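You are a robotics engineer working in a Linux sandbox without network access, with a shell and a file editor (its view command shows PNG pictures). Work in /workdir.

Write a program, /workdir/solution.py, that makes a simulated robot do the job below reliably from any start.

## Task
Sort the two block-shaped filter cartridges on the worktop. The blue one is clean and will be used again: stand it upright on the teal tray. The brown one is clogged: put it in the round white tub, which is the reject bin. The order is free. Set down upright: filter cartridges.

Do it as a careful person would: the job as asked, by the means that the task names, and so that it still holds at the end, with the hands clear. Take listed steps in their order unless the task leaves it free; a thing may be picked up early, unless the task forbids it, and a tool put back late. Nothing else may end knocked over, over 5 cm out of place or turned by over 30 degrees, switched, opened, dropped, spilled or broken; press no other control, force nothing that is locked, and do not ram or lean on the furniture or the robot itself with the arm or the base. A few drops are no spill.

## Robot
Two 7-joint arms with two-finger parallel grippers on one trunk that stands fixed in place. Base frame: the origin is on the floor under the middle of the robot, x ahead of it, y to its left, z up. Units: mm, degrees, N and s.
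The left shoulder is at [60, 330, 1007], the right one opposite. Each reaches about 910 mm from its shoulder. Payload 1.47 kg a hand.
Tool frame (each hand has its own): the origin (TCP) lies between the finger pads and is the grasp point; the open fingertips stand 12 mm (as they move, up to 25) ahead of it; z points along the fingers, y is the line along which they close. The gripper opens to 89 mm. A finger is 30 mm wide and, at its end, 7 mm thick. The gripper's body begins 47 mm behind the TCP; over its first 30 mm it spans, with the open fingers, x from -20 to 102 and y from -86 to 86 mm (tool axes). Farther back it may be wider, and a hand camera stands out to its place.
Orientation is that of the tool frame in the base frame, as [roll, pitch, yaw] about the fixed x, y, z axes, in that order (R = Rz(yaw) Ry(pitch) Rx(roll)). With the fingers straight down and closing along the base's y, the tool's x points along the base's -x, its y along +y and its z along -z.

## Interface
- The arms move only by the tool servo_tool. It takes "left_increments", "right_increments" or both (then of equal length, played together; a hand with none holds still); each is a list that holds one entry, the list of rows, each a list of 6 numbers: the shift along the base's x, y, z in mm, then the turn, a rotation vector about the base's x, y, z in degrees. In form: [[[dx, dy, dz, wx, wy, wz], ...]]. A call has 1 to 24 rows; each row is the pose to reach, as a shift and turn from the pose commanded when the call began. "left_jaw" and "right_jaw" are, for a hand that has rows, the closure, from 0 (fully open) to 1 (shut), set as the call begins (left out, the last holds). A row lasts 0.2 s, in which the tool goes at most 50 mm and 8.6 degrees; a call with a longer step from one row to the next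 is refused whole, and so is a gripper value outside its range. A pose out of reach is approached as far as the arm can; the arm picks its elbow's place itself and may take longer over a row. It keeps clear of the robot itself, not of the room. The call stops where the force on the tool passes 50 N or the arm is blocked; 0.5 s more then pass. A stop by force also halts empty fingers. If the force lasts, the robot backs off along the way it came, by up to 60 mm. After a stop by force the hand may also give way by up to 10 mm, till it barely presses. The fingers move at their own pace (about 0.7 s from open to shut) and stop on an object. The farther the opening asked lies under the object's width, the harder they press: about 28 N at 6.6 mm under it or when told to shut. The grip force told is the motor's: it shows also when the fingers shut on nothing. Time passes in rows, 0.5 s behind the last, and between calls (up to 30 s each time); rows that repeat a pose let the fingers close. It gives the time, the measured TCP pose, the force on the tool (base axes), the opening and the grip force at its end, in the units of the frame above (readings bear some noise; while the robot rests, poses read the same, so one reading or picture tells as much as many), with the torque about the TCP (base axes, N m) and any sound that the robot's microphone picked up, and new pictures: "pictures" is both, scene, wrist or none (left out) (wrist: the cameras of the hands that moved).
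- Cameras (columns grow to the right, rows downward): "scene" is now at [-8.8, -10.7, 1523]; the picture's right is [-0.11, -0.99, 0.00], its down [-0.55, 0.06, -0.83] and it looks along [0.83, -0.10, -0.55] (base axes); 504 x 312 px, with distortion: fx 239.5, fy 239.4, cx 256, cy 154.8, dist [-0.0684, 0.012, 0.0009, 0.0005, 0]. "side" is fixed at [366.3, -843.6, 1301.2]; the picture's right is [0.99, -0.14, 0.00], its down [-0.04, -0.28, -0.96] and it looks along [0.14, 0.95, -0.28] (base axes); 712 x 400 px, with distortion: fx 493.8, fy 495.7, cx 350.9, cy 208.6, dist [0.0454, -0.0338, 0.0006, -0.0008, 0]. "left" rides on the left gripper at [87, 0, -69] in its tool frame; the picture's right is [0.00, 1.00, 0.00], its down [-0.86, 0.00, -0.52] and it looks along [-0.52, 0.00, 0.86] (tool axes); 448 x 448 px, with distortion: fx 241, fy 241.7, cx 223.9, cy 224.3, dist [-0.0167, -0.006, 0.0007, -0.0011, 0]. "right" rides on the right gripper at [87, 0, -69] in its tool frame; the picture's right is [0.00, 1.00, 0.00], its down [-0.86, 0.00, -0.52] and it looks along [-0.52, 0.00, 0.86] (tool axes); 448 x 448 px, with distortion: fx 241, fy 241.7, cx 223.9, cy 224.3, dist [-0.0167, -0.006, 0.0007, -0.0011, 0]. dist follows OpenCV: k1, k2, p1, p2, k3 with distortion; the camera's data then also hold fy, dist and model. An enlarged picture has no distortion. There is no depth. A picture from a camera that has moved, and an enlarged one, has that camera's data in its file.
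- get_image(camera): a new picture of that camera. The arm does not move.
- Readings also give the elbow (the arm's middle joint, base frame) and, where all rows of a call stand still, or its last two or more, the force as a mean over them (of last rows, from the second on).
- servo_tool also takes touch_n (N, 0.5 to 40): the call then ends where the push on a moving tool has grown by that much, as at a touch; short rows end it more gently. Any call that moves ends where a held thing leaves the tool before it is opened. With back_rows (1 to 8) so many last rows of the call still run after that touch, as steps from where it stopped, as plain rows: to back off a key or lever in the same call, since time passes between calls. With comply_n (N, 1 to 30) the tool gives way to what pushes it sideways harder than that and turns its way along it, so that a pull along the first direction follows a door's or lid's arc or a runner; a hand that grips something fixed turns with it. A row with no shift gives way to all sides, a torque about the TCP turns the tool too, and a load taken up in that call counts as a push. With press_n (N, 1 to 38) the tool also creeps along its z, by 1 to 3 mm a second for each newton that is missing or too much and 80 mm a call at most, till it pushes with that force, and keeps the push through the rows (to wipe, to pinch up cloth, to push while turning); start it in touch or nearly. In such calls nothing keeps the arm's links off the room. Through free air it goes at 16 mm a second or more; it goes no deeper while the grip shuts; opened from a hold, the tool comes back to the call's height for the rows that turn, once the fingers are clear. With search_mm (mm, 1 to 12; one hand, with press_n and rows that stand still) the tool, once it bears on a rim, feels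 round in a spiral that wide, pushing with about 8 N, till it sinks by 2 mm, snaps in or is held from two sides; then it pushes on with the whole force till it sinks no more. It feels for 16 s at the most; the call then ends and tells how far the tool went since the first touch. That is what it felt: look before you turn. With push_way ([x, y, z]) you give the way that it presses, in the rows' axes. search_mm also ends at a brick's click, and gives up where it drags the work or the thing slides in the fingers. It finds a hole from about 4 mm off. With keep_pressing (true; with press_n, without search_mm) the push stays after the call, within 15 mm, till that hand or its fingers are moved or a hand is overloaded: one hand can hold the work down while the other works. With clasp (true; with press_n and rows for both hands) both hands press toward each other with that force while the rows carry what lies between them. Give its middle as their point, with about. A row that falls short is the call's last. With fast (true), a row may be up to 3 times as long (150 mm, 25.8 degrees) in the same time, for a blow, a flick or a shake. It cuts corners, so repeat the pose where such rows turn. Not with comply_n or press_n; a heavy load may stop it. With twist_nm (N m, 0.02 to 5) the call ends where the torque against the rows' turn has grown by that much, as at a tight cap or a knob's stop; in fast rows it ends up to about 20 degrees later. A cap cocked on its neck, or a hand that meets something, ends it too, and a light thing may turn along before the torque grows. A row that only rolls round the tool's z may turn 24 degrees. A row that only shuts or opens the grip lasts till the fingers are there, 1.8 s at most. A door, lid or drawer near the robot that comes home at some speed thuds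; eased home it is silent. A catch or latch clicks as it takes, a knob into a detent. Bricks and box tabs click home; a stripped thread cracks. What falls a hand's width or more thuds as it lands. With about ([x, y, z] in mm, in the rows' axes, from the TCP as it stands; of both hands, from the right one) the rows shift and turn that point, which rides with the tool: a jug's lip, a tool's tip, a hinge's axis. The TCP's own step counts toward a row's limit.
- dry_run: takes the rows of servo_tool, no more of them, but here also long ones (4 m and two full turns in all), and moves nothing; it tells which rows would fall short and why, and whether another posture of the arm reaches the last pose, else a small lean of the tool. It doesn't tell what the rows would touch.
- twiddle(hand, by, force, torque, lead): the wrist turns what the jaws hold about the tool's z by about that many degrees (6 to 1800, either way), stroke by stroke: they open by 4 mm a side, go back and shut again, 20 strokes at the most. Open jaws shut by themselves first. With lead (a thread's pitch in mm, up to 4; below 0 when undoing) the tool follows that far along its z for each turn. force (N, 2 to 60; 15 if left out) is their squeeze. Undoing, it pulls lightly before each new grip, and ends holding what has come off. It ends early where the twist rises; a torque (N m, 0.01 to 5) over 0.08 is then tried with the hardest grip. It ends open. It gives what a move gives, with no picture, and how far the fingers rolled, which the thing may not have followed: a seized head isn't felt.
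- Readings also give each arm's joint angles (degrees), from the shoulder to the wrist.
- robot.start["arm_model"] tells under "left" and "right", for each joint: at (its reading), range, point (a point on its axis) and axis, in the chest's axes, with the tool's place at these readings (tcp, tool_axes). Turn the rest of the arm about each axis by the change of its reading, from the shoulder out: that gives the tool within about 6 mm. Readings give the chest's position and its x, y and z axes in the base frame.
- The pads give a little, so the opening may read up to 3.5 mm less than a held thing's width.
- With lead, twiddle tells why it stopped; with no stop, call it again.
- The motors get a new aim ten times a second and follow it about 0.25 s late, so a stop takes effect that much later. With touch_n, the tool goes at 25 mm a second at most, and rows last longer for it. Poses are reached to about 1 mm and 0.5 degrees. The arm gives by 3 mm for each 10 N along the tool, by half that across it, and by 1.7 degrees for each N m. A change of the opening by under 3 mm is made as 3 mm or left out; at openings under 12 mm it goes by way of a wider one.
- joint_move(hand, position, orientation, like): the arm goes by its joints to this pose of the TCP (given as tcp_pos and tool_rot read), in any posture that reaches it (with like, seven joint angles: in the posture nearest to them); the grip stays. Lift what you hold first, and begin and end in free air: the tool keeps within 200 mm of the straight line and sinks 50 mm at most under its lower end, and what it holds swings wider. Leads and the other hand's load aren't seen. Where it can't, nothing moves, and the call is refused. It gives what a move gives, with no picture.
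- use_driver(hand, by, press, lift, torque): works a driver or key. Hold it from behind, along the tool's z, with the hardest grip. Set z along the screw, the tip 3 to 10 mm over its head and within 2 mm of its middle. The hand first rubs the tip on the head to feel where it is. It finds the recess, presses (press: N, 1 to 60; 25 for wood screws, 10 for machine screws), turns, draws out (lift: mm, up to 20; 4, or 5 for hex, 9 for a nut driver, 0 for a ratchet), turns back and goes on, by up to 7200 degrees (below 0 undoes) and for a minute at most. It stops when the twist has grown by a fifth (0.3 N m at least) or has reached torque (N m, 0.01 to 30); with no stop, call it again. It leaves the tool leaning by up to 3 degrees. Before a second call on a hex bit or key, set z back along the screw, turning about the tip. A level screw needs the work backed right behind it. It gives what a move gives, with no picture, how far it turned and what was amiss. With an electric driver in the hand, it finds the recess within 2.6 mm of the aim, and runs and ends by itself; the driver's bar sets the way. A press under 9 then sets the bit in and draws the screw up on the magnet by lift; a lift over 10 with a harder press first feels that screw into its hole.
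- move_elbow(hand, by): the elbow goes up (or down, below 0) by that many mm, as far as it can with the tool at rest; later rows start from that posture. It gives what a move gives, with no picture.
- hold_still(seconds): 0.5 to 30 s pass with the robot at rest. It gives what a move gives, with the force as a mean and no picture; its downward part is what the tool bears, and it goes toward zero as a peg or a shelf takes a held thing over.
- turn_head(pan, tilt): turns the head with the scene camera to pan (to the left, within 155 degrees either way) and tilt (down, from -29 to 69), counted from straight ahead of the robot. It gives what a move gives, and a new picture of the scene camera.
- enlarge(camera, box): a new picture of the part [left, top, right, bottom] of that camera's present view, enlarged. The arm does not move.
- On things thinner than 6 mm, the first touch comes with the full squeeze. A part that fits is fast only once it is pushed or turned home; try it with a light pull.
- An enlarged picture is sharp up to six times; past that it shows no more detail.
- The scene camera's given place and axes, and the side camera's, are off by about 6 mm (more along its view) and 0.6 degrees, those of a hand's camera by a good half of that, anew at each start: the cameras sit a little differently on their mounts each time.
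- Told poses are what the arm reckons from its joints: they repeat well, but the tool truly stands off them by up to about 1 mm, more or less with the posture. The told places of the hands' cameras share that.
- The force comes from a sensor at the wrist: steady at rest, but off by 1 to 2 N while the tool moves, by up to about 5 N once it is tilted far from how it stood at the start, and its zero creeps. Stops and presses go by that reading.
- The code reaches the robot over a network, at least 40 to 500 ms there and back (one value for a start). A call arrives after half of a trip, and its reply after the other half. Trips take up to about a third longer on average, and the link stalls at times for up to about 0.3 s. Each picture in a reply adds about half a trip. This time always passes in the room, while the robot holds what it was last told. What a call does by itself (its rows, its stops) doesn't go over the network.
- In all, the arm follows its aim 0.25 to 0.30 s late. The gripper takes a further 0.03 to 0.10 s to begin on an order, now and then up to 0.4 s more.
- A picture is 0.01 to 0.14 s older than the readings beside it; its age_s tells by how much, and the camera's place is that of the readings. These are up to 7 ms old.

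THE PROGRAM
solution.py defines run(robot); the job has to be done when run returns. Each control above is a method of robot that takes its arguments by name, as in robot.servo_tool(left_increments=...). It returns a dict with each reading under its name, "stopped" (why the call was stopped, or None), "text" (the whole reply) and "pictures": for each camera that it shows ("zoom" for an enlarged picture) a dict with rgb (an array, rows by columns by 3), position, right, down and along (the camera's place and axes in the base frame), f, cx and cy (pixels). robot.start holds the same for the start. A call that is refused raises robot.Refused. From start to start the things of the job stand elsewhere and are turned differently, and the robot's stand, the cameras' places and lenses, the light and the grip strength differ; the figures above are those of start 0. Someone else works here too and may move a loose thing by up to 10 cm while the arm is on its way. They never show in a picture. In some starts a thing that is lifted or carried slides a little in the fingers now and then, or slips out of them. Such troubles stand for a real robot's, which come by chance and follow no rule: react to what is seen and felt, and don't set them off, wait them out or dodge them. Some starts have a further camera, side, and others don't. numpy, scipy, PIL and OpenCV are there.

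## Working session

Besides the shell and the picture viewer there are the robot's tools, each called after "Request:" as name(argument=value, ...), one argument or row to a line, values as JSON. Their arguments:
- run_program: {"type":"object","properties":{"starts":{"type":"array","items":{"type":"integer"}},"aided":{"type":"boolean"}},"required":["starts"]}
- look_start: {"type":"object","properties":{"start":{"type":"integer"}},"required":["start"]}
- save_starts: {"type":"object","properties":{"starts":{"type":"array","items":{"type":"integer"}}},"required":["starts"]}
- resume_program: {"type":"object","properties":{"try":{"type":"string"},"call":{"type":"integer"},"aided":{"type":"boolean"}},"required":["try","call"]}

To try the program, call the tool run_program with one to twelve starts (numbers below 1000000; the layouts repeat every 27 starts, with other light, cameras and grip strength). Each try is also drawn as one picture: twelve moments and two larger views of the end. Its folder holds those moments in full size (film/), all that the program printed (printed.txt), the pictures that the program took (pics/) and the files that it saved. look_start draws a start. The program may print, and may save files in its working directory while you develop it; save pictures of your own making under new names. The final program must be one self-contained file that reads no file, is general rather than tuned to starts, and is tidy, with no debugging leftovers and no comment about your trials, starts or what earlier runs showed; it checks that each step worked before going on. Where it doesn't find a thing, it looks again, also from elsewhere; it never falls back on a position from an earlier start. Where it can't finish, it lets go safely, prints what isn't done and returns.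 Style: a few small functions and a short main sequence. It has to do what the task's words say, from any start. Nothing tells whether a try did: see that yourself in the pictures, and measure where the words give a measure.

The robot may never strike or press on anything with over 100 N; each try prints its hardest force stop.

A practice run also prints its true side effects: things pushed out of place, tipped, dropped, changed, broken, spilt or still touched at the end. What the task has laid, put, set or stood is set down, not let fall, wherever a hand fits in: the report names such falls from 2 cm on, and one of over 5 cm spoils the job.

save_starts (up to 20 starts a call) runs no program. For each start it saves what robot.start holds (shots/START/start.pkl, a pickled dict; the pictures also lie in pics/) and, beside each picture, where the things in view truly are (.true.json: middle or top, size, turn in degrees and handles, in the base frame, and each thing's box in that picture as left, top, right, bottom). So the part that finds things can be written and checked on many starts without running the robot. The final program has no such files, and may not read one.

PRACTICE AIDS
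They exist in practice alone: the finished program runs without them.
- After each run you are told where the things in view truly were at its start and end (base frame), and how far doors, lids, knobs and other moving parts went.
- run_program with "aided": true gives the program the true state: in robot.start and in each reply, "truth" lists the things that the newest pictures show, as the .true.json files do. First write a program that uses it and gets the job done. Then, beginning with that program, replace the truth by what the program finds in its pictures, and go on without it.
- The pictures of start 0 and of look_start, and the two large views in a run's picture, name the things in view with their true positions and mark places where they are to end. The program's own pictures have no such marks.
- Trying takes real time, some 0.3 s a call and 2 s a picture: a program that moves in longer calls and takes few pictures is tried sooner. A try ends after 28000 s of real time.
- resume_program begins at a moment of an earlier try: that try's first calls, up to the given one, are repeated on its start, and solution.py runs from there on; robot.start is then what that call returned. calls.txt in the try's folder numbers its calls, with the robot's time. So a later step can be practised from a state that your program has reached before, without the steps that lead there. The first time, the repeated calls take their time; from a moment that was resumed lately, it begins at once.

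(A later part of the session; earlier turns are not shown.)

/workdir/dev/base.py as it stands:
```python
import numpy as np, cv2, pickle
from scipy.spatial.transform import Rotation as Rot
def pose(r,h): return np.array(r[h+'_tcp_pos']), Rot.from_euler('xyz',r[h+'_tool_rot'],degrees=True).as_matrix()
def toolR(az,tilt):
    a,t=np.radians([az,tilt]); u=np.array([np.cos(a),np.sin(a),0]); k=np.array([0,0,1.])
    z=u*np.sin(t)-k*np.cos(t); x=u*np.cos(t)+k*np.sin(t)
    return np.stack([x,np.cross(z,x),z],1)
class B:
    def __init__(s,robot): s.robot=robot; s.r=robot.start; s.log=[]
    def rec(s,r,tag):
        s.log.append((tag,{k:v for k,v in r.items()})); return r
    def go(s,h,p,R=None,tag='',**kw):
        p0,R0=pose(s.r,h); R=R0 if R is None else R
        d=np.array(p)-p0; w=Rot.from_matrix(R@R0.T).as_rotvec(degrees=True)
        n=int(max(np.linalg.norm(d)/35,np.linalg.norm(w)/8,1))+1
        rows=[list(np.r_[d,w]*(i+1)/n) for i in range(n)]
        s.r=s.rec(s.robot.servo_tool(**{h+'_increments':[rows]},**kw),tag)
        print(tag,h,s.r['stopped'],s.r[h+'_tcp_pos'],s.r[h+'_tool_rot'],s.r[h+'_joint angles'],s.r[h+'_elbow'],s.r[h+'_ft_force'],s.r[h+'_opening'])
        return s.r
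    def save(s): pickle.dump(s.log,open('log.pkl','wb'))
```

Request:
run_program(
  starts=[0],
  aided=true,
)

```text
start 0: the program ran to its end; ended at 29 s after 19 calls; force stops 0; side effects: none; picture: runs/003_start0/film.png
truly, at the start (base frame, mm): filter cartridge middle [598.0, 275.0, 960.0], turned 25.0 degrees; meal tray middle [621.0, -93.0, 920.0], turned 95.0 degrees; clogged filter cartridge middle [497.0, 250.0, 960.0], turned 121.0 degrees; plastic tub middle [778.0, 335.0, 980.0], turned 88.0 degrees; coffee maker lid middle [142.0, 668.0, 1152.0], turned to -0.0 degrees (shut 0.0, open 88.0)
truly, at the end (base frame, mm): filter cartridge middle [598.0, 275.0, 960.0], turned 25.0 degrees; meal tray middle [621.0, -93.0, 920.0], turned 95.0 degrees; clogged filter cartridge middle [497.0, 250.0, 960.0], turned 121.0 degrees; plastic tub middle [778.0, 335.0, 980.0], turned 88.0 degrees
truly, parts that move: coffee maker lid turns from 0 (shut) to 88 (open) degrees: -0 at the start, -0 to -0 on the way, -0 at the end; toaster browning dial turns from 0 (shut) to 250 (open) degrees: 100 at the start, 100 to 100 on the way, 100 at the end; toaster cancel button slides from 0 (shut) to 2 (open) mm: -0 at the start, -0 to -0 on the way, -0 at the end
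 930.0]}, {'name': 'clogged filter cartridge', 'centre': [497.0, 250.0, 960.0], 'size': [84.0, 34.0, 100.0], 'yaw': 121.0, 'tilt': 0, 'foot_top_z': [910.0, 1010.0]}, {'name': 'plastic tub', 'centre': [778.0, 335.0, 980.0], 'size': [216.0, 216.0, 140.0], 'yaw': 88.0, 'tilt': 0, 'foot_top_z': [910.0, 1050.0]}, {'name': 'coffee maker lid', 'centre': [142.0, 668.0, 1152.0], 'handles': [[142.0, 557.0, 1153.0]], 'moves': 'turns', 'axis': [-1.0, 0.0, 0.0], 'pivot': [142.0, 772.0, 1158.0], 'now': -0.0, 'shut_open': [0.0, 88.0]}]
l1 left None [330.2, 279.9, 1249.9] [179.9, 0.1, -100.0] [31.3, -27.9, -11.7, 93.9, -6.0, 113.5, -81.5] [-12.9, 386.8, 1289.9] [-0.3, 0.3, 0.4] 88.7
l2 left None [399.9, 279.8, 1230.2] [-179.8, 0.0, 0.0] [9.9, -17.2, -1.0, 90.1, -0.5, 107.2, 8.8] [23.9, 336.9, 1302.1] [-0.2, 0.3, 0.3] 88.7
l3 left None [499.7, 280.4, 1200.1] [179.8, -30.0, 0.2] [8.8, -27.1, -0.4, 115.9, -4.9, 61.5, 9.8] [-25.9, 343.9, 1292.2] [-0.2, 0.2, -0.3] 88.7
l4 left None [560.1, 280.1, 1170.9] [-179.5, -60.0, -0.7] [0.2, -28.8, 4.2, 140.9, -15.4, 8.4, 18.6] [-35.1, 326.0, 1289.0] [-0.5, 0.3, -0.2] 88.7
l5 left None [660.7, 299.1, 1168.4] [179.7, -60.0, 0.4] [-0.6, -8.7, 2.2, 123.9, -14.3, 4.8, 15.5] [68.1, 328.2, 1304.9] [-0.7, 0.0, -0.1] 88.7
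l6 left None [449.4, 281.1, 1199.8] [0.4, -79.9, 179.4] [-34.0, -47.8, 33.7, 172.2, -6.0, -53.1, 29.4] [-79.0, 201.2, 1235.9] [-0.3, 1.1, -0.5] 88.7
l7 left None [449.4, 50.4, 1201.6] [-0.1, -79.9, -179.8] [-36.7, -55.4, 83.9, 138.7, 76.8, -32.8, -14.3] [-99.1, 146.0, 1178.1] [-0.4, 0.8, -0.7] 88.7
{'stopped': None, 'text': 'left hand would fall short: row 1 (row 1: the arm is stretched; short by 150.0 mm and 0.0 degrees; no clear posture reaches the last pose from here)', 'left hand would fall short': 'row 1 (row 1: the arm is stretched; short by 150.0 mm and 0.0 degrees; no clear posture reaches the last pose from here)', 'truth': [{'name': 'filter cartridge', 'centre': [598.0, 275.0, 960.0], 'size': [84.0, 34.0, 100.0], 'yaw': 25.0, 'tilt': 0, 'foot_top_z': [910.0, 1010.0]}, {'name': 'meal tray', 'centre': [621.0, -93.0, 920.0], 'size': [410.0, 300.0, 20.0], 'yaw': 95.0, 'tilt': 0, 'foot_top_z': [910.0, 930.0]}, {'name': 'clogged filter cartridge', 'centre': [497.0, 250.0, 960.0], 'size': [84.0, 34.0, 100.0], 'yaw': 121.0, 'tilt': 0, 'foot_top_z': [910.0, 1010.0]}, {'name': 'plastic tub', 'centre': [778.0, 335.0, 980.0], 'size': [216.0, 216.0, 140.0], 'yaw': 88.0, 'tilt': 0, 'foot_top_z': [910.0, 1050.0]}], 'pictures': {}}
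```

```bash
cd /workdir; ls runs/003_start0 runs/003_start0/*/; head -c 2500 runs/003_start0/printed.txt; echo; cat runs/003_start0/calls.txt | cut -c1-200; grep -o "'name': '[^']*', 'centre': [^]]*]" runs/003_start0/printed.txt | sort | uniq
```

```text
runs/003_start0:
calls.txt
film
film.png
log.pkl
pics
printed.txt
solution.py

runs/003_start0/film/:
00_0s.png
01_5s.png
02_6s.png
03_8s.png
04_11s.png
05_13s.png
06_19s.png
07_20s.png
08_22s.png
09_23s.png
10_29s.png
11_29s.png

runs/003_start0/pics/:
000_left.json
000_left.png
000_right.json
000_right.png
000_scene.json
000_scene.png
000_side.json
000_side.png
002_scene.json
002_scene.png
003_scene.json
003_scene.png
004_scene.json
004_scene.png
005_scene.json
005_scene.png
006_scene.json
006_scene.png
010_left.json
010_left.png
010_scene.json
010_scene.png
011_side.json
011_side.png
012_left.json
012_left.png
012_scene.json
012_scene.png
013_side.json
013_side.png
014_left.json
014_left.png
014_scene.json
014_scene.png
015_side.json
015_side.png
016_zoom.json
016_zoom.png
017_zoom.json
017_zoom.png
018_left.json
018_left.png
019_left.json
019_left.png
park right None [199.8, -480.1, 1279.9] [-180.0, 0.0, 180.0] [63.5, -56.4, -21.8, 85.6, -32.0, 144.5, -155.9] [-19.0, -532.9, 1210.1] [0.0, 0.2, 0.3] 88.7
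t: 3.6
left_tcp_pos: [285.0, 268.4, 1286.3]
left_tool_rot: [-180.0, 0.0, -180.0]
left_ft_force: [-0.1, 0.0, 0.1]
left_ft_torque: [-0.01, -0.02, 0.0]
left_opening: 88.7
left_gripper_force: 0.2
left_joint angles: [55.2, -32.1, -18.1, 87.0, -11.4, 123.3, -146.6]
left_elbow: [9.0, 432.1, 1282.0]
right_tcp_pos: [199.8, -480.1, 1279.9]
right_tool_rot: [-180.0, 0.0, 180.0]
right_ft_force: [0.0, 0.2, 0.3]
right_ft_torque: [-0.02, -0.01, 0.0]
right_opening: 88.7
right_gripper_force: 0.1
right_joint angles: [63.5, -56.4, -21.8, 85.6, -32.0, 144.5, -155.9]
right_elbow: [-19.0, -532.9, 1210.1]
right joints allow a turn about the tool's z of: [360.0, -40.0]
chest position: [-0.1, -0.1, 1007.1]
chest axes: [[1.0, 0.0, 0.0], [0.0, 1.0, 0.0], [0.0, 0.0, 1.0]]
head pan, tilt: [-6.5, 33.4]
0 10 [{'name': 'filter cartridge', 'centre': [598.0, 275.0, 960.0], 'size': [84.0, 34.0, 100.0], 'yaw': 25.0, 'tilt': 0, 'foot_top_z': [910.0, 1010.0]}, {'name': 'meal tray', 'centre': [621.0, -93.0, 920.0], 'size': [410.0, 300.0, 20.0], 'yaw': 95.0, 'tilt': 0, 'foot_top_z': [910.0, 930.0]}, {'name': 'clogged filter cartridge', 'centre': [497.0, 250.0, 960.0], 'size': [84.0, 34.0, 100.0], 'yaw': 121.0, 'tilt': 0, 'foot_top_z': [910.0, 1010.0]}, {'name': 'plastic tub', 'centre': [778.0, 335.0, 980.0], 'size': [216.0, 216.0, 140.0], 'yaw': 88.0, 'tilt': 0, 'foot_top_z': [910.0, 1050.0]}, {'name': 'coffee maker lid', 'centre': [142.0, 668.0, 1152.0], 'handles': [[142.0, 557.0, 1153.0]], 'moves': 'turns', 'axis': [-1.0, 0.0, 0.0], 'pivot': [142.0, 772.0, 1158.0], 'now': -0.0, 'shut_open': [0.0, 88.0]}]
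45 10 [{'name': 'filter cartridge', 'centre': [598.0, 275.0, 960.0], 'size': [84.0, 34.0, 100.0], 'yaw': 25.0, 'tilt': 0, 'foot_top_z': [910.0, 1010.0]}, {'name': 'meal tray', 'centre': [621.0, -93.0, 920.0], 'size': [410.0, 300.0, 20.0], 'yaw': 95.0, 'tilt': 0, 'foot_top_z': [910.0, 930.0]}, {'name': 'clogged filter cartridge', 'centre': [497.0, 250.0, 960.0], 'size': [84.0, 34.0, 100.0], 'yaw': 121.0, 'tilt': 0, 'foot_top_z': [910.0, 1010.0]}, {'name': 'plastic tub', 'centre': [778.0, 335.0, 980.0], 'size': [216.0, 216.0, 140.0], 'yaw': 88.0, 'tilt': 0, 'foot_top_z': [910.0, 1050.0]}, {'name': 'coffee maker lid', 'centre': [142.0, 668.0, 1152.0], 'handles': [[142.0, 557.0, 1153.0]], 'moves': 'turns', 'axis': [-1.0, 0.0, 0.0], 'pivot': [142.
1 3.6 s servo_tool
2 4.9 s turn_head
3 6.5 s turn_head
4 8.1 s turn_head
5 10.8 s turn_head
6 12.6 s turn_head
7 15.4 s servo_tool
8 18.6 s servo_tool
9 20.1 s servo_tool
10 20.3 s get_image
11 21.7 s servo_tool
12 21.8 s get_image
13 23.1 s servo_tool
14 23.2 s get_image
15 23.3 s enlarge
16 23.4 s enlarge
17 25.6 s servo_tool
18 28.9 s servo_tool
19 29.2 s dry_run
'name': 'clogged filter cartridge', 'centre': [497.0, 250.0, 960.0]
'name': 'coffee maker lid', 'centre': [142.0, 668.0, 1152.0]
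'name': 'filter cartridge', 'centre': [598.0, 275.0, 960.0]
'name': 'meal tray', 'centre': [621.0, -93.0, 920.0]
'name': 'plastic tub', 'centre': [778.0, 335.0, 980.0]
```

View /workdir/runs/003_start0/film.png

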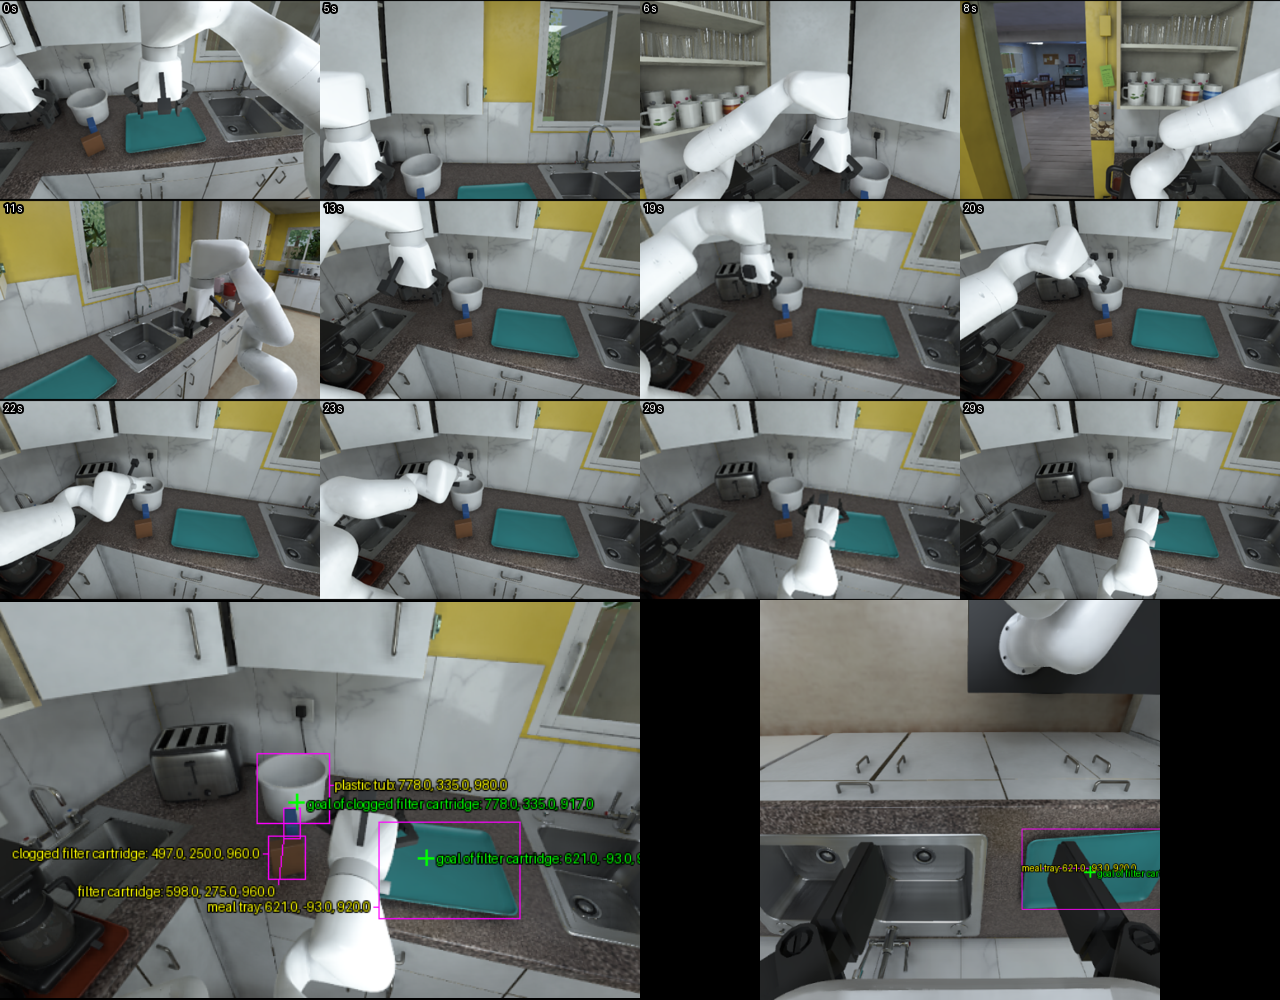

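```bash
cd /workdir; python3 -c "
import cv2, numpy as np
P='runs/003_start0/pics/'
r=lambda n:cv2.imread(P+n+'.png')
for n in ['016_zoom','017_zoom']: print(r(n).shape, open(P+n+'.json').read())
a=np.hstack([r('010_left'),r('012_left'),r('014_left')]); b=np.hstack([r('018_left'),r('019_left'),cv2.resize(r('017_zoom'),(448,448))])
cv2.imwrite('dev/a.png',np.vstack([a,b]))
cv2.imwrite('dev/b.png',np.vstack([np.hstack([r('011_side'),r('013_side')]),np.hstack([r('015_side'),cv2.resize(r('002_scene'),(712,400))])]))
"
```

```text
(398, 712, 3) {"position": [366.3, -843.6, 1301.2], "right": [0.9896, -0.1438, 0.0], "down": [-0.0407, -0.2802, -0.9591], "along": [0.1379, 0.9491, -0.2832], "f": 988.7, "cx": 258.2, "cy": 295.2, "age_s": 0.082}
(448, 448, 3) {"position": [644.0, 299.8, 1278.4], "right": [0.0044, -1.0, 0.0032], "down": [-0.8747, -0.0053, -0.4848], "along": [0.4848, -0.0006, -0.8747], "f": 477.7, "cx": 223.2, "cy": 224.9, "age_s": 0.025}
```

View /workdir/dev/a.png

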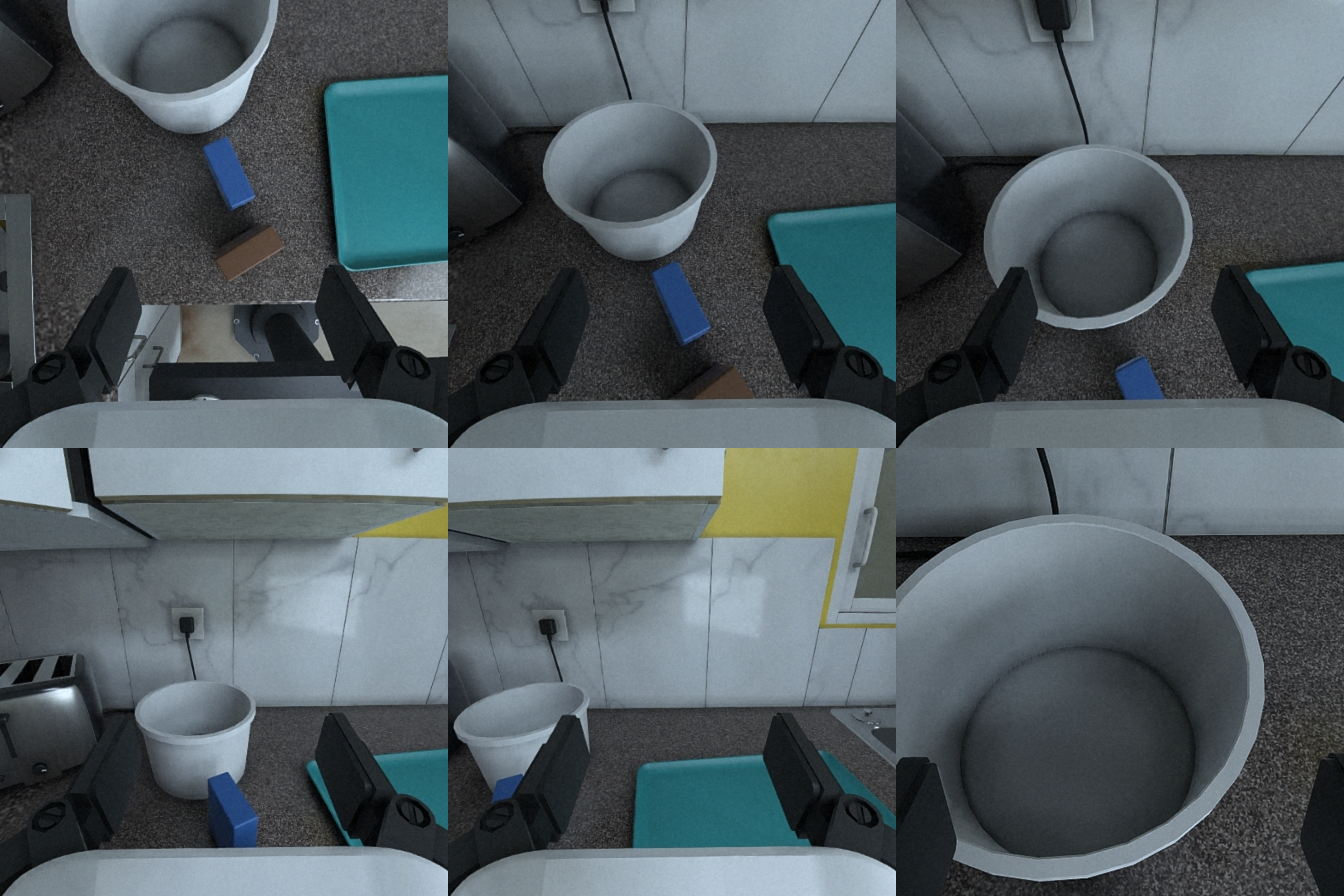

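View /workdir/dev/b.png

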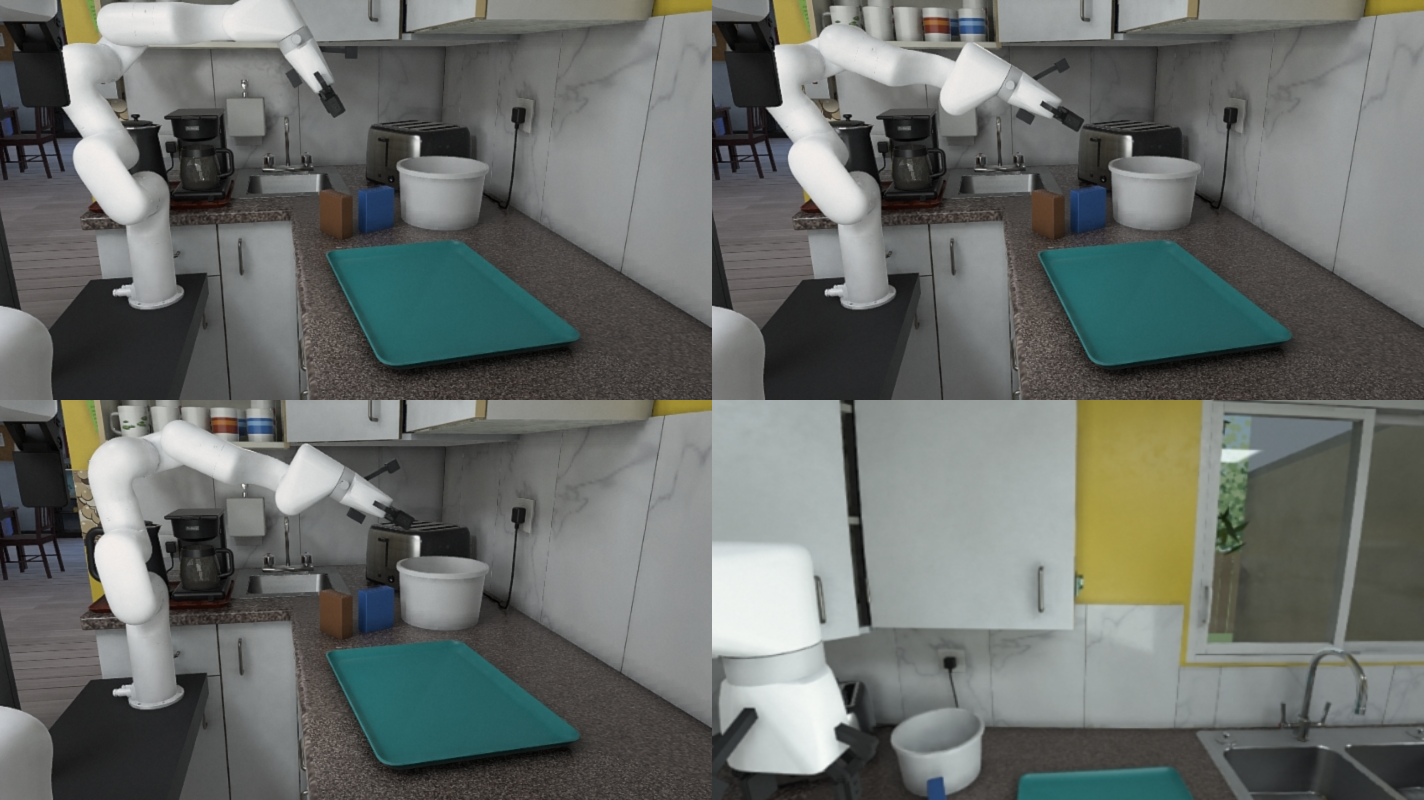

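View /workdir/runs/003_start0/pics/016_zoom.png

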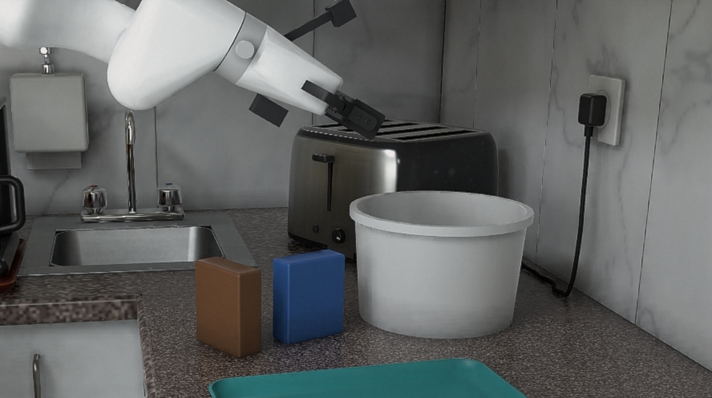

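```bash
cd /workdir; cat > dev/geo.py <<'E'
import json, numpy as np, cv2
def cam(path):
    c=json.load(open(path+'.json')); 
    for k in ['position','right','down','along']: c[k]=np.array(c[k])
    c['rgb']=cv2.imread(path+'.png')[:,:,::-1]; return c
def K(c): return np.array([[c['f'],0,c['cx']],[0,c.get('fy',c['f']),c['cy']],[0,0,1.]])
def D(c): return np.array(c.get('dist',np.zeros(5)),float)
def rays(c,uv):
    n=cv2.undistortPoints(np.array(uv,float).reshape(-1,1,2),K(c),D(c)).reshape(-1,2)
    return n[:,:1]*c['right']+n[:,1:]*c['down']+c['along']
def proj(c,P):
    q=(np.array(P,float).reshape(-1,3)-c['position'])@np.stack([c['right'],c['down'],c['along']],1)
    return cv2.projectPoints(q,np.zeros(3),np.zeros(3),K(c),D(c))[0].reshape(-1,2)
def hit(c,uv,val,ax=2):
    d=rays(c,uv); return c['position']+d*((val-c['position'][ax])/d[:,ax:ax+1])
def tri(obs):
    A=np.zeros((3,3)); b=np.zeros(3)
    for c,uv in obs:
        d=rays(c,[uv])[0]; d/=np.linalg.norm(d); M=np.eye(3)-np.outer(d,d); A+=M; b+=M@c['position']
    p=np.linalg.solve(A,b); return p.round(0),[(proj(c,p)[0]-uv).round(1) for c,uv in obs]
E
cd dev; python3 -c "
from geo import *
from base import *
np.set_printoptions(suppress=True,precision=1)
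P='../runs/003_start0/pics/'
l6,l7,sc,sd,zs,zl=[cam(P+n) for n in ['018_left','019_left','002_scene','015_side','016_zoom','017_zoom']]
print('cab right corner',tri([(l7,(722-448,495-448)),(sc,((1073-712)*504/712,(629-400)*312/400)),(sd,(486,26))]))
print('cab left corner',tri([(l6,(96,496-448)),(sc,((870-712)*504/712,(627-400)*312/400)),(sd,(403,32))]))
print('diag right',tri([(l6,(72,506-448)),(sc,((858-712)*504/712,(635-400)*312/400)),(sd,(399,39))]))
print('diag left',hit(sd,[(287,41)],1365), hit(sd,[(287,41)],1375))
print('wall', hit(cam(P+'014_left'),[(400,154),(200,154)],910))
print('front edge', hit(cam(P+'010_left'),[(300,303),(150,303)],910))
print('tub outer',np.linalg.norm(hit(zl,[(368,230),(180,66),(180,432)],1050)-[778,335,1050],axis=1),'inner',np.linalg.norm(hit(zl,[(353,230),(180,79),(180,412)],1050)-[778,335,1050],axis=1),'floor',np.linalg.norm(hit(zl,[(299,310),(180,199),(66,310)],917)-[778,335,917],axis=1))
R=toolR(0,60); p=np.array([660.7,299.1,1168.4])
for n,uv,y in [('box',(249,110),299),('box',(279,128),299),('box',(289,111),299),('box',(257,93),299),('cam',(357,14),299),('cam',(340,29),299),('cam',(325,10),299),('body',(345,82),270),('body',(324,116),260),('body',(236,85),290),('body',(268,27),299),('wrist',(135,110),290),('wrist',(108,75),280),('tip',(385,118),250),('tip',(372,139),250)]:
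    print(n,(hit(zs,[uv],y,1)[0]-p)@R)
print('toaster',hit(sd,[(368,125),(390,135),(468,128)],1100))
"

```

```text
cab right corner (array([ 712.,   -5., 1363.]), [array([-4.3,  7.6]), array([ 1.6, -0.4]), array([-1.7, -3.8])])
cab left corner (array([ 685.,  431., 1369.]), [array([-7.6, -8. ]), array([2.1, 1.2]), array([0.9, 1. ])])
diag right (array([ 679.,  457., 1354.]), [array([-6.4, -3.6]), array([2.1, 0.1]), array([0.1, 0.7])])
diag left [[ 405.5  871.5 1365. ]] [[ 411.7 1140.3 1375. ]]
wall [[1020.9  -75.2  910. ]
 [1015.2  349.5  910. ]]
front edge [[403.9 153.  910. ]
 [403.6 400.4 910. ]]
tub outer [114.6 114.3 113.1] inner [106.5 102.3 104.9] floor [96.  92.5 88.5]
box [ -56.7    0.1 -127.9]
box [-57.5   0.1 -86.8]
box [-34.9   0.1 -86.4]
box [ -35.5    0.1 -129.4]
cam [ 97.5   0.1 -73.2]
cam [ 73.6   0.1 -81.8]
cam [  82.7    0.1 -107.7]
body [ 24.4  29.1 -52.8]
body [-20.1  39.1 -56.7]
body [ -39.5    9.1 -156.3]
body [  34.1    0.1 -155.1]
wrist [-119.6    9.1 -242.4]
wrist [ -99.6   19.1 -286.7]
tip [12.  49.1  3.4]
tip [-15.3  49.1   2.7]
toaster [[ 662.5  796.7 1100. ]
 [ 683.6  554.6 1100. ]
 [ 962.9  670.2 1100. ]]
```

```bash
cd /workdir; cat dev/base.py > solution.py; cat >> solution.py <<'E'
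def run(robot):
    b=B(robot)
    b.go('left',[330,280,1250],toolR(-100,0),tag='l1')
    b.go('right',[380,-200,1320],toolR(120,15),tag='r1')
    b.go('right',[400,-40,1320],toolR(60,31),tag='r2')
    b.go('left',[450,200,1150],toolR(-50,60),tag='l2')
    Rh=toolR(-50,90)
    rz=lambda a:Rot.from_euler('z',a,degrees=True).as_matrix()
    b.go('left',[480,-30,1150],Rh,tag='l3')
    for roll in (0,90,180):
        for jaw in ((0,0.3,0.62) if roll!=90 else (0,0.62)):
            b.go('left',[480,-30,1150],Rh@rz(roll),tag=f'r{roll}_{jaw}',left_jaw=jaw)
            b.r=b.robot.hold_still(seconds=1)
            b.rec(robot.get_image(camera='right'),f'pic{roll}_{jaw}')
            if roll==0: b.rec(robot.get_image(camera='left'),f'lpic{roll}_{jaw}')
    b.save()
E
```

```text
(no output)
```

Request:
run_program(
  starts=[0],
  aided=true,
)

```text
start 0: the program ran to its end; ended at 38 s after 32 calls; force stops 0; side effects: none; picture: runs/004_start0/film.png
truly, at the start (base frame, mm): filter cartridge middle [598.0, 275.0, 960.0], turned 25.0 degrees; meal tray middle [621.0, -93.0, 920.0], turned 95.0 degrees; clogged filter cartridge middle [497.0, 250.0, 960.0], turned 121.0 degrees; plastic tub middle [778.0, 335.0, 980.0], turned 88.0 degrees; coffee maker lid middle [142.0, 668.0, 1152.0], turned to -0.0 degrees (shut 0.0, open 88.0)
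truly, at the end (base frame, mm): filter cartridge middle [598.0, 275.0, 960.0], turned 25.0 degrees; meal tray middle [621.0, -93.0, 920.0], turned 95.0 degrees; clogged filter cartridge middle [497.0, 250.0, 960.0], turned 121.0 degrees; plastic tub middle [778.0, 335.0, 980.0], turned 88.0 degrees; crockery cupboard cutlery drawer middle [642.0, -25.0, 749.0], slid to 0.0 (shut 0.0, open 440.0)
truly, parts that move: coffee maker lid turns from 0 (shut) to 88 (open) degrees: -0 at the start, -0 to -0 on the way, -0 at the end; crockery cupboard cutlery drawer slides from 0 (shut) to 440 (open) mm: 0 at the start, 0 to 0 on the way, 0 at the end
-13.9, 387.2, 1290.0] [-0.1, 0.3, 0.1] 88.7
r1 right None [380.6, -200.5, 1319.6] [180.0, -15.2, 119.9] [22.8, -0.4, -13.3, 55.2, 18.3, 129.1, -99.3] [109.9, -321.8, 1299.8] [0.7, 0.4, -0.1] 88.7
r2 right None [399.7, -39.5, 1320.3] [179.9, -30.6, 59.9] [24.4, -15.9, 6.7, 84.8, 16.0, 83.6, -26.5] [30.0, -336.9, 1302.9] [0.4, 0.2, 0.4] 88.7
l2 left None [449.7, 199.6, 1150.1] [-179.9, -60.0, -50.3] [29.4, -46.4, -18.4, 147.6, 39.9, 33.5, -64.9] [-87.1, 432.1, 1245.1] [-0.1, 0.4, -0.3] 88.7
l3 left stopped in row 5 (left hand): the arm was blocked (forearm on something outside); the commanded pose is now the measured one [465.4, 88.6, 1149.4] [-178.7, -74.3, -51.3] [82.2, -46.6, -36.0, 147.2, 68.7, -12.6, -91.8] [66.2, 516.1, 1239.1] [0.0, 0.6, -0.3] 88.7
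r0_0 left stopped in row 2 (left hand): the arm was blocked (forearm on something outside); the commanded pose is now the measured one [467.7, 86.5, 1146.8] [-177.5, -74.0, -52.0] [84.0, -46.4, -37.0, 147.1, 67.5, -14.3, -91.0] [72.0, 516.1, 1239.1] [-0.2, 0.2, -0.9] 88.7
r0_0.3 left stopped in row 2 (left hand): the arm was blocked (forearm on something outside); the commanded pose is now the measured one [468.8, 85.3, 1147.3] [-175.8, -73.9, -53.1] [85.0, -46.2, -37.4, 147.0, 67.0, -15.6, -90.8] [75.9, 514.7, 1239.9] [-0.2, 0.3, -0.7] 62.1
r0_0.62 left stopped in row 2 (left hand): the arm was blocked (forearm on something outside); the commanded pose is now the measured one [471.1, 83.5, 1157.4] [-173.6, -73.7, -54.6] [80.4, -43.0, -33.6, 145.2, 69.1, -12.7, -90.4] [61.1, 499.9, 1251.1] [-0.1, 0.1, -0.6] 34.0
r90_0 left stopped in row 4 (left hand): the arm was blocked (forearm on something outside); the commanded pose is now the measured one [473.4, 67.6, 1155.1] [-134.1, -69.1, -94.5] [92.6, -45.2, -41.0, 147.4, 55.9, -23.4, -93.7] [103.1, 507.9, 1242.0] [-0.1, 0.2, -0.6] 88.4
r90_0.62 left None [479.6, -30.1, 1149.5] [-89.9, 0.5, -139.9] [125.4, -30.8, -78.9, 146.0, -1.9, -48.7, -119.4] [183.9, 415.0, 1263.9] [0.0, 0.5, -0.9] 33.2
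r180_0 left None [479.9, -30.2, 1149.8] [-107.6, 89.8, -157.3] [104.7, -4.0, -72.6, 143.9, -22.0, -53.5, -170.3] [110.1, 322.1, 1300.1] [-0.1, 0.6, -1.1] 88.7
r180_0.3 left None [479.9, -30.1, 1149.8] [-103.7, 89.8, -153.9] [104.8, -3.4, -73.5, 143.6, -23.6, -53.8, -168.7] [109.2, 320.0, 1300.0] [-0.3, 0.6, -0.9] 62.1
r180_0.62 left None [480.0, -30.1, 1149.7] [12.5, 89.8, -37.7] [104.9, -2.2, -74.1, 143.4, -24.0, -54.9, -167.9] [108.0, 314.0, 1299.9] [-0.1, 0.6, -0.8] 34.0
```

```bash
cd /workdir; ls runs/004_start0/film runs/004_start0/pics | tr '\n' ' '; python3 -c "
import cv2, numpy as np,glob
P='runs/004_start0/'
f=sorted(glob.glob(P+'film/*.png')); print(cv2.imread(f[0]).shape)
g=sorted(glob.glob(P+'pics/*right.png'))[1:]
print(g)
ims=[cv2.imread(x) for x in g]
cv2.imwrite('dev/a.png',np.hstack([ims[4],ims[5],ims[6]]))
cv2.imwrite('dev/b.png',np.hstack([cv2.imread(f[4]),cv2.imread(f[6])]))
"
```

```text
runs/004_start0/film: 00_0s.png 01_5s.png 02_5s.png 03_12s.png 04_17s.png 05_17s.png 06_23s.png 07_23s.png 08_31s.png 09_36s.png 10_36s.png 11_38s.png  runs/004_start0/pics: 000_left.json 000_left.png 000_right.json 000_right.png 000_scene.json 000_scene.png 000_side.json 000_side.png 010_right.json 010_right.png 011_left.json 011_left.png 015_right.json 015_right.png 016_left.json 016_left.png 019_right.json 019_right.png 020_left.json 020_left.png 024_right.json 024_right.png 027_right.json 027_right.png 031_right.json 031_right.png 034_right.json 034_right.png 038_right.json 038_right.png (400, 640, 3)
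['runs/004_start0/pics/010_right.png', 'runs/004_start0/pics/015_right.png', 'runs/004_start0/pics/019_right.png', 'runs/004_start0/pics/024_right.png', 'runs/004_start0/pics/027_right.png', 'runs/004_start0/pics/031_right.png', 'runs/004_start0/pics/034_right.png', 'runs/004_start0/pics/038_right.png']
```

View /workdir/dev/a.png

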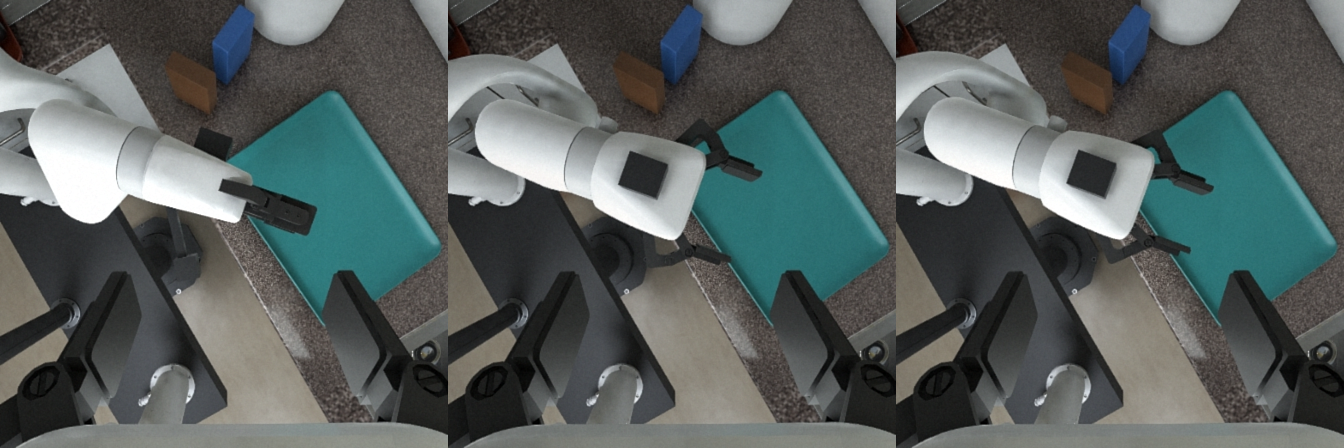

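View /workdir/dev/b.png

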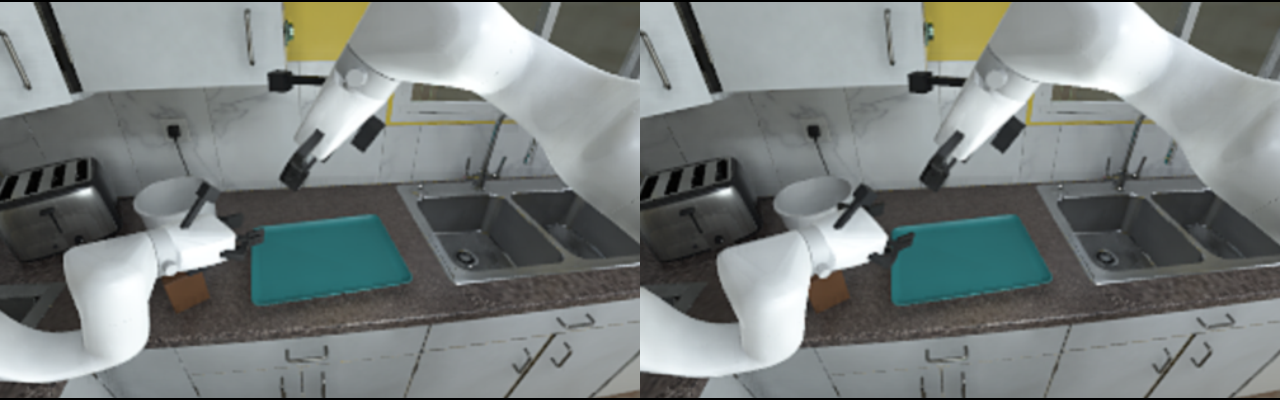

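```bash
cd /workdir/dev; python3 -c "
from geo import *
from base import *
np.set_printoptions(suppress=True,precision=0)
log=dict(pickle.load(open('../runs/004_start0/log.pkl','rb')))
out=[]
for tag,mv,ax,off in [('pic90_0.62','r90_0.62',(2,0),0),('pic180_0','r180_0',(2,1),0),('pic180_0.3','r180_0.3',(2,1),0),('pic180_0.62','r180_0.62',(2,1),0)]:
    c=log[tag]['pictures']['right']; p,R=pose(log[mv],'left')
    a,b=np.meshgrid(np.arange(-330,40,.5),np.arange(-130,130,.5))
    P=p+a[...,None]*R[:,ax[0]]+b[...,None]*R[:,ax[1]]
    uv=proj(c,P).reshape(*a.shape,2).astype(np.float32)
    im=cv2.remap(np.ascontiguousarray(c['rgb'][:,:,::-1]),uv[...,0],uv[...,1],cv2.INTER_CUBIC)
    im=(255*(im/255.)**.6).astype(np.uint8)
    for v in range(-300,40,50): cv2.line(im,(2*(v+330),0),(2*(v+330),600),(0,0,255),1); cv2.putText(im,str(v),(2*(v+330),12),0,.4,(0,0,255))
    for v in range(-100,130,50): cv2.line(im,(0,2*(v+130)),(800,2*(v+130)),(0,0,255),1); cv2.putText(im,str(v),(0,2*(v+130)),0,.4,(0,0,255))
    out.append(im); print((c['position']-p)@R)
cv2.imwrite('a.png',np.vstack([np.hstack(out[:2]),np.hstack(out[2:])]))
"

```

```text
[  28. -271.  -56.]
[-271.  -32.  -57.]
[-270.  -32.  -57.]
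[-271.  -31.  -56.]
```

View /workdir/dev/a.png

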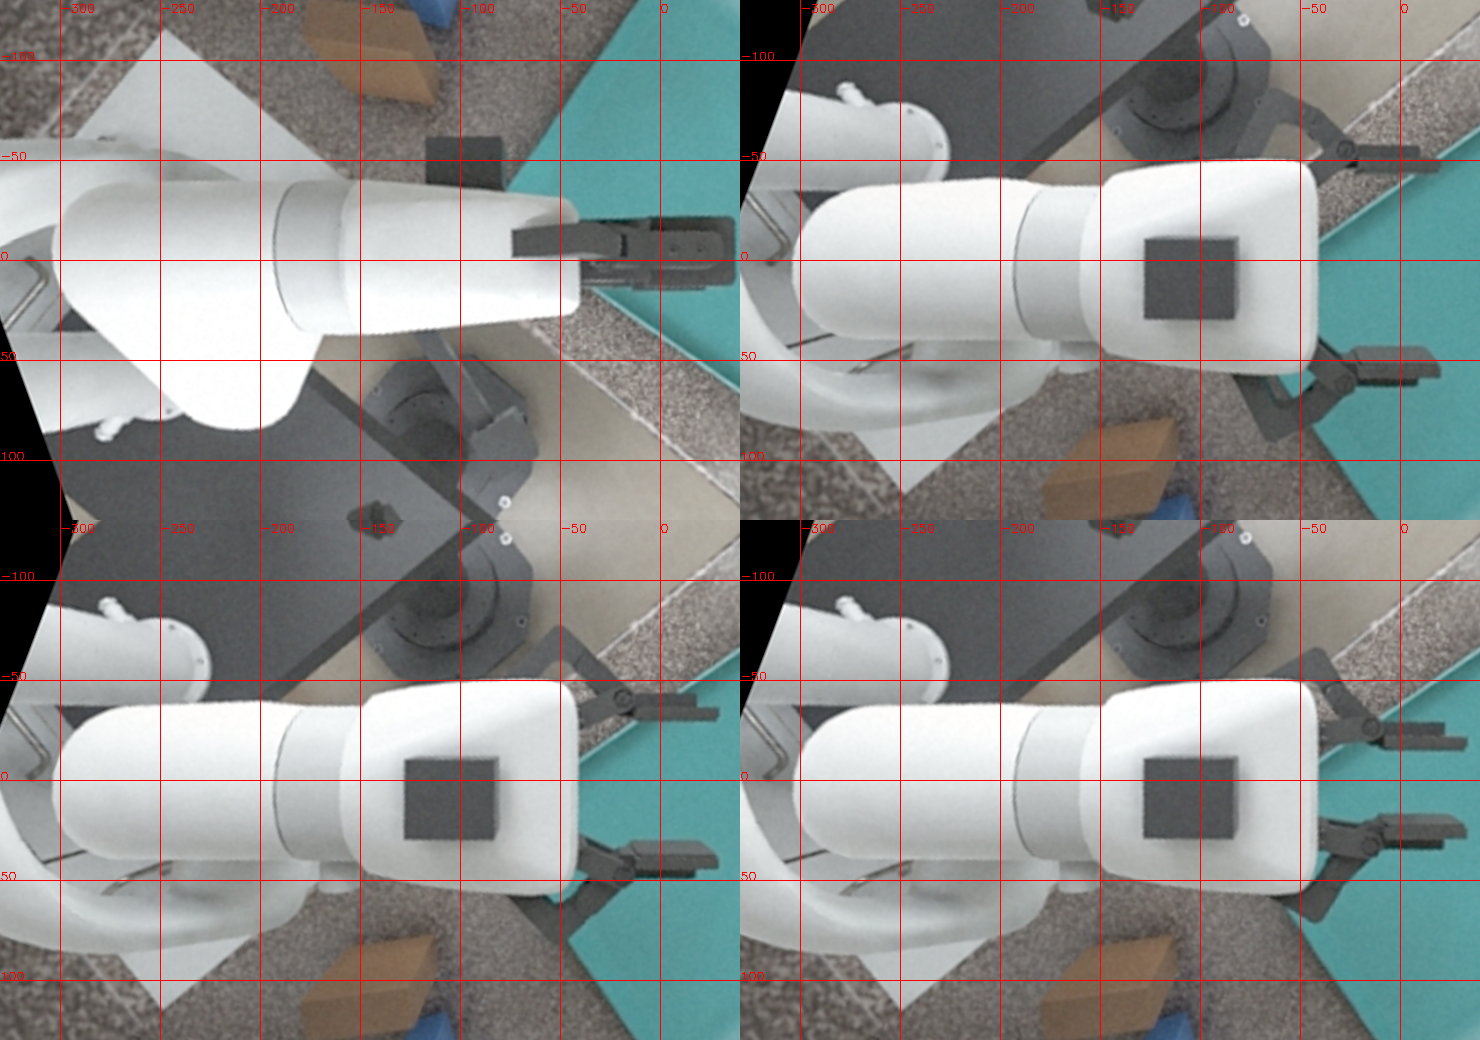

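```bash
cd /workdir/dev; cat > stand.py <<'E'
from geo import *
import pickle
def rect(c,z=910):
    x,y=np.meshgrid(np.arange(1150,150,-2.),np.arange(1100,-900,-2.),indexing='ij')
    P=np.stack([x,y,0*x+z],-1); uv=proj(c,P).reshape(*x.shape,2).astype(np.float32)
    return cv2.remap(np.ascontiguousarray(c['rgb'][:,:,::-1]),uv[...,0],uv[...,1],cv2.INTER_LINEAR)
def g(im):
    a=cv2.GaussianBlur(np.log(im.mean(2).astype(np.float32)+10),(0,0),2); 
    return np.minimum(np.hypot(cv2.Sobel(a,-1,1,0),cv2.Sobel(a,-1,0,1)),.6)
ref=rect(pickle.load(open('../shots/0/start.pkl','rb'))['pictures']['scene'])
for s in range(27):
    d=pickle.load(open(f'../shots/{s}/start.pkl','rb'))
    im=rect(d['pictures']['scene']); 
    G=g(im); R=g(ref)
    T=R[330:440,220:720]; m=cv2.matchTemplate(G,T,cv2.TM_CCOEFF_NORMED)[330-50:330+61,220-80:220+81]; i,j=np.unravel_index(m.argmax(),m.shape)
    print(s,'dx',-(i-50)*2,'dy',-(j-80)*2,round(float(m.max()),2),end=' | ')
E
python3 stand.py; python3 -c "
from geo import *
from scipy.optimize import least_squares
P='../runs/003_start0/pics/'
zl=cam(P+'017_zoom'); l3=cam(P+'010_left'); l4=cam(P+'012_left'); l6=cam(P+'018_left')
for z in (1050,1055,1060):
  print(z,[np.linalg.norm(hit(c,uv,z)-[778,335,z],axis=1).round() for c,uv in [(zl,[(368,230),(180,66),(180,432)]),(l4,[(544-448,165),(717-448,160),(630-448,100)]),(l6,[(135,712-448),(256,708-448),(195,681-448)]),(l3,[(68,5),(277,10)])]])
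"
```

```text
0 dx 0 dy 0 1.0 | 1 dx -86 dy 38 0.43 | 2 dx 2 dy 38 0.41 | 3 dx -86 dy 32 0.42 | 4 dx -42 dy 40 0.34 | 5 dx -44 dy 44 0.46 | 6 dx -38 dy -14 0.52 | 7 dx -42 dy -20 0.58 | 8 dx -84 dy 28 0.37 | 9 dx -60 dy -18 0.45 | 10 dx -102 dy 42 0.55 | 11 dx -42 dy -2 0.54 | 12 dx -48 dy -2 0.38 | 13 dx -2 dy 38 0.51 | 14 dx -32 dy 42 0.56 | 15 dx -48 dy -6 0.6 | 16 dx -40 dy -8 0.53 | 17 dx 2 dy 32 0.38 | 18 dx -50 dy -18 0.41 | 19 dx 6 dy -8 0.62 | 20 dx 12 dy 28 0.42 | 21 dx -40 dy -12 0.64 | 22 dx -40 dy -2 0.62 | 23 dx -40 dy -26 0.44 | 24 dx 2 dy 40 0.5 | 25 dx -42 dy -22 0.51 | 26 dx 20 dy 0 0.55 | 1050 [array([115., 114., 113.]), array([110., 114., 112.]), array([111., 115., 112.]), array([112., 112.])]
1055 [array([113., 109., 114.]), array([107., 113., 105.]), array([110., 116., 100.]), array([109., 112.])]
1060 [array([112., 104., 114.]), array([105., 113.,  97.]), array([110., 117.,  89.]), array([106., 111.])]
```

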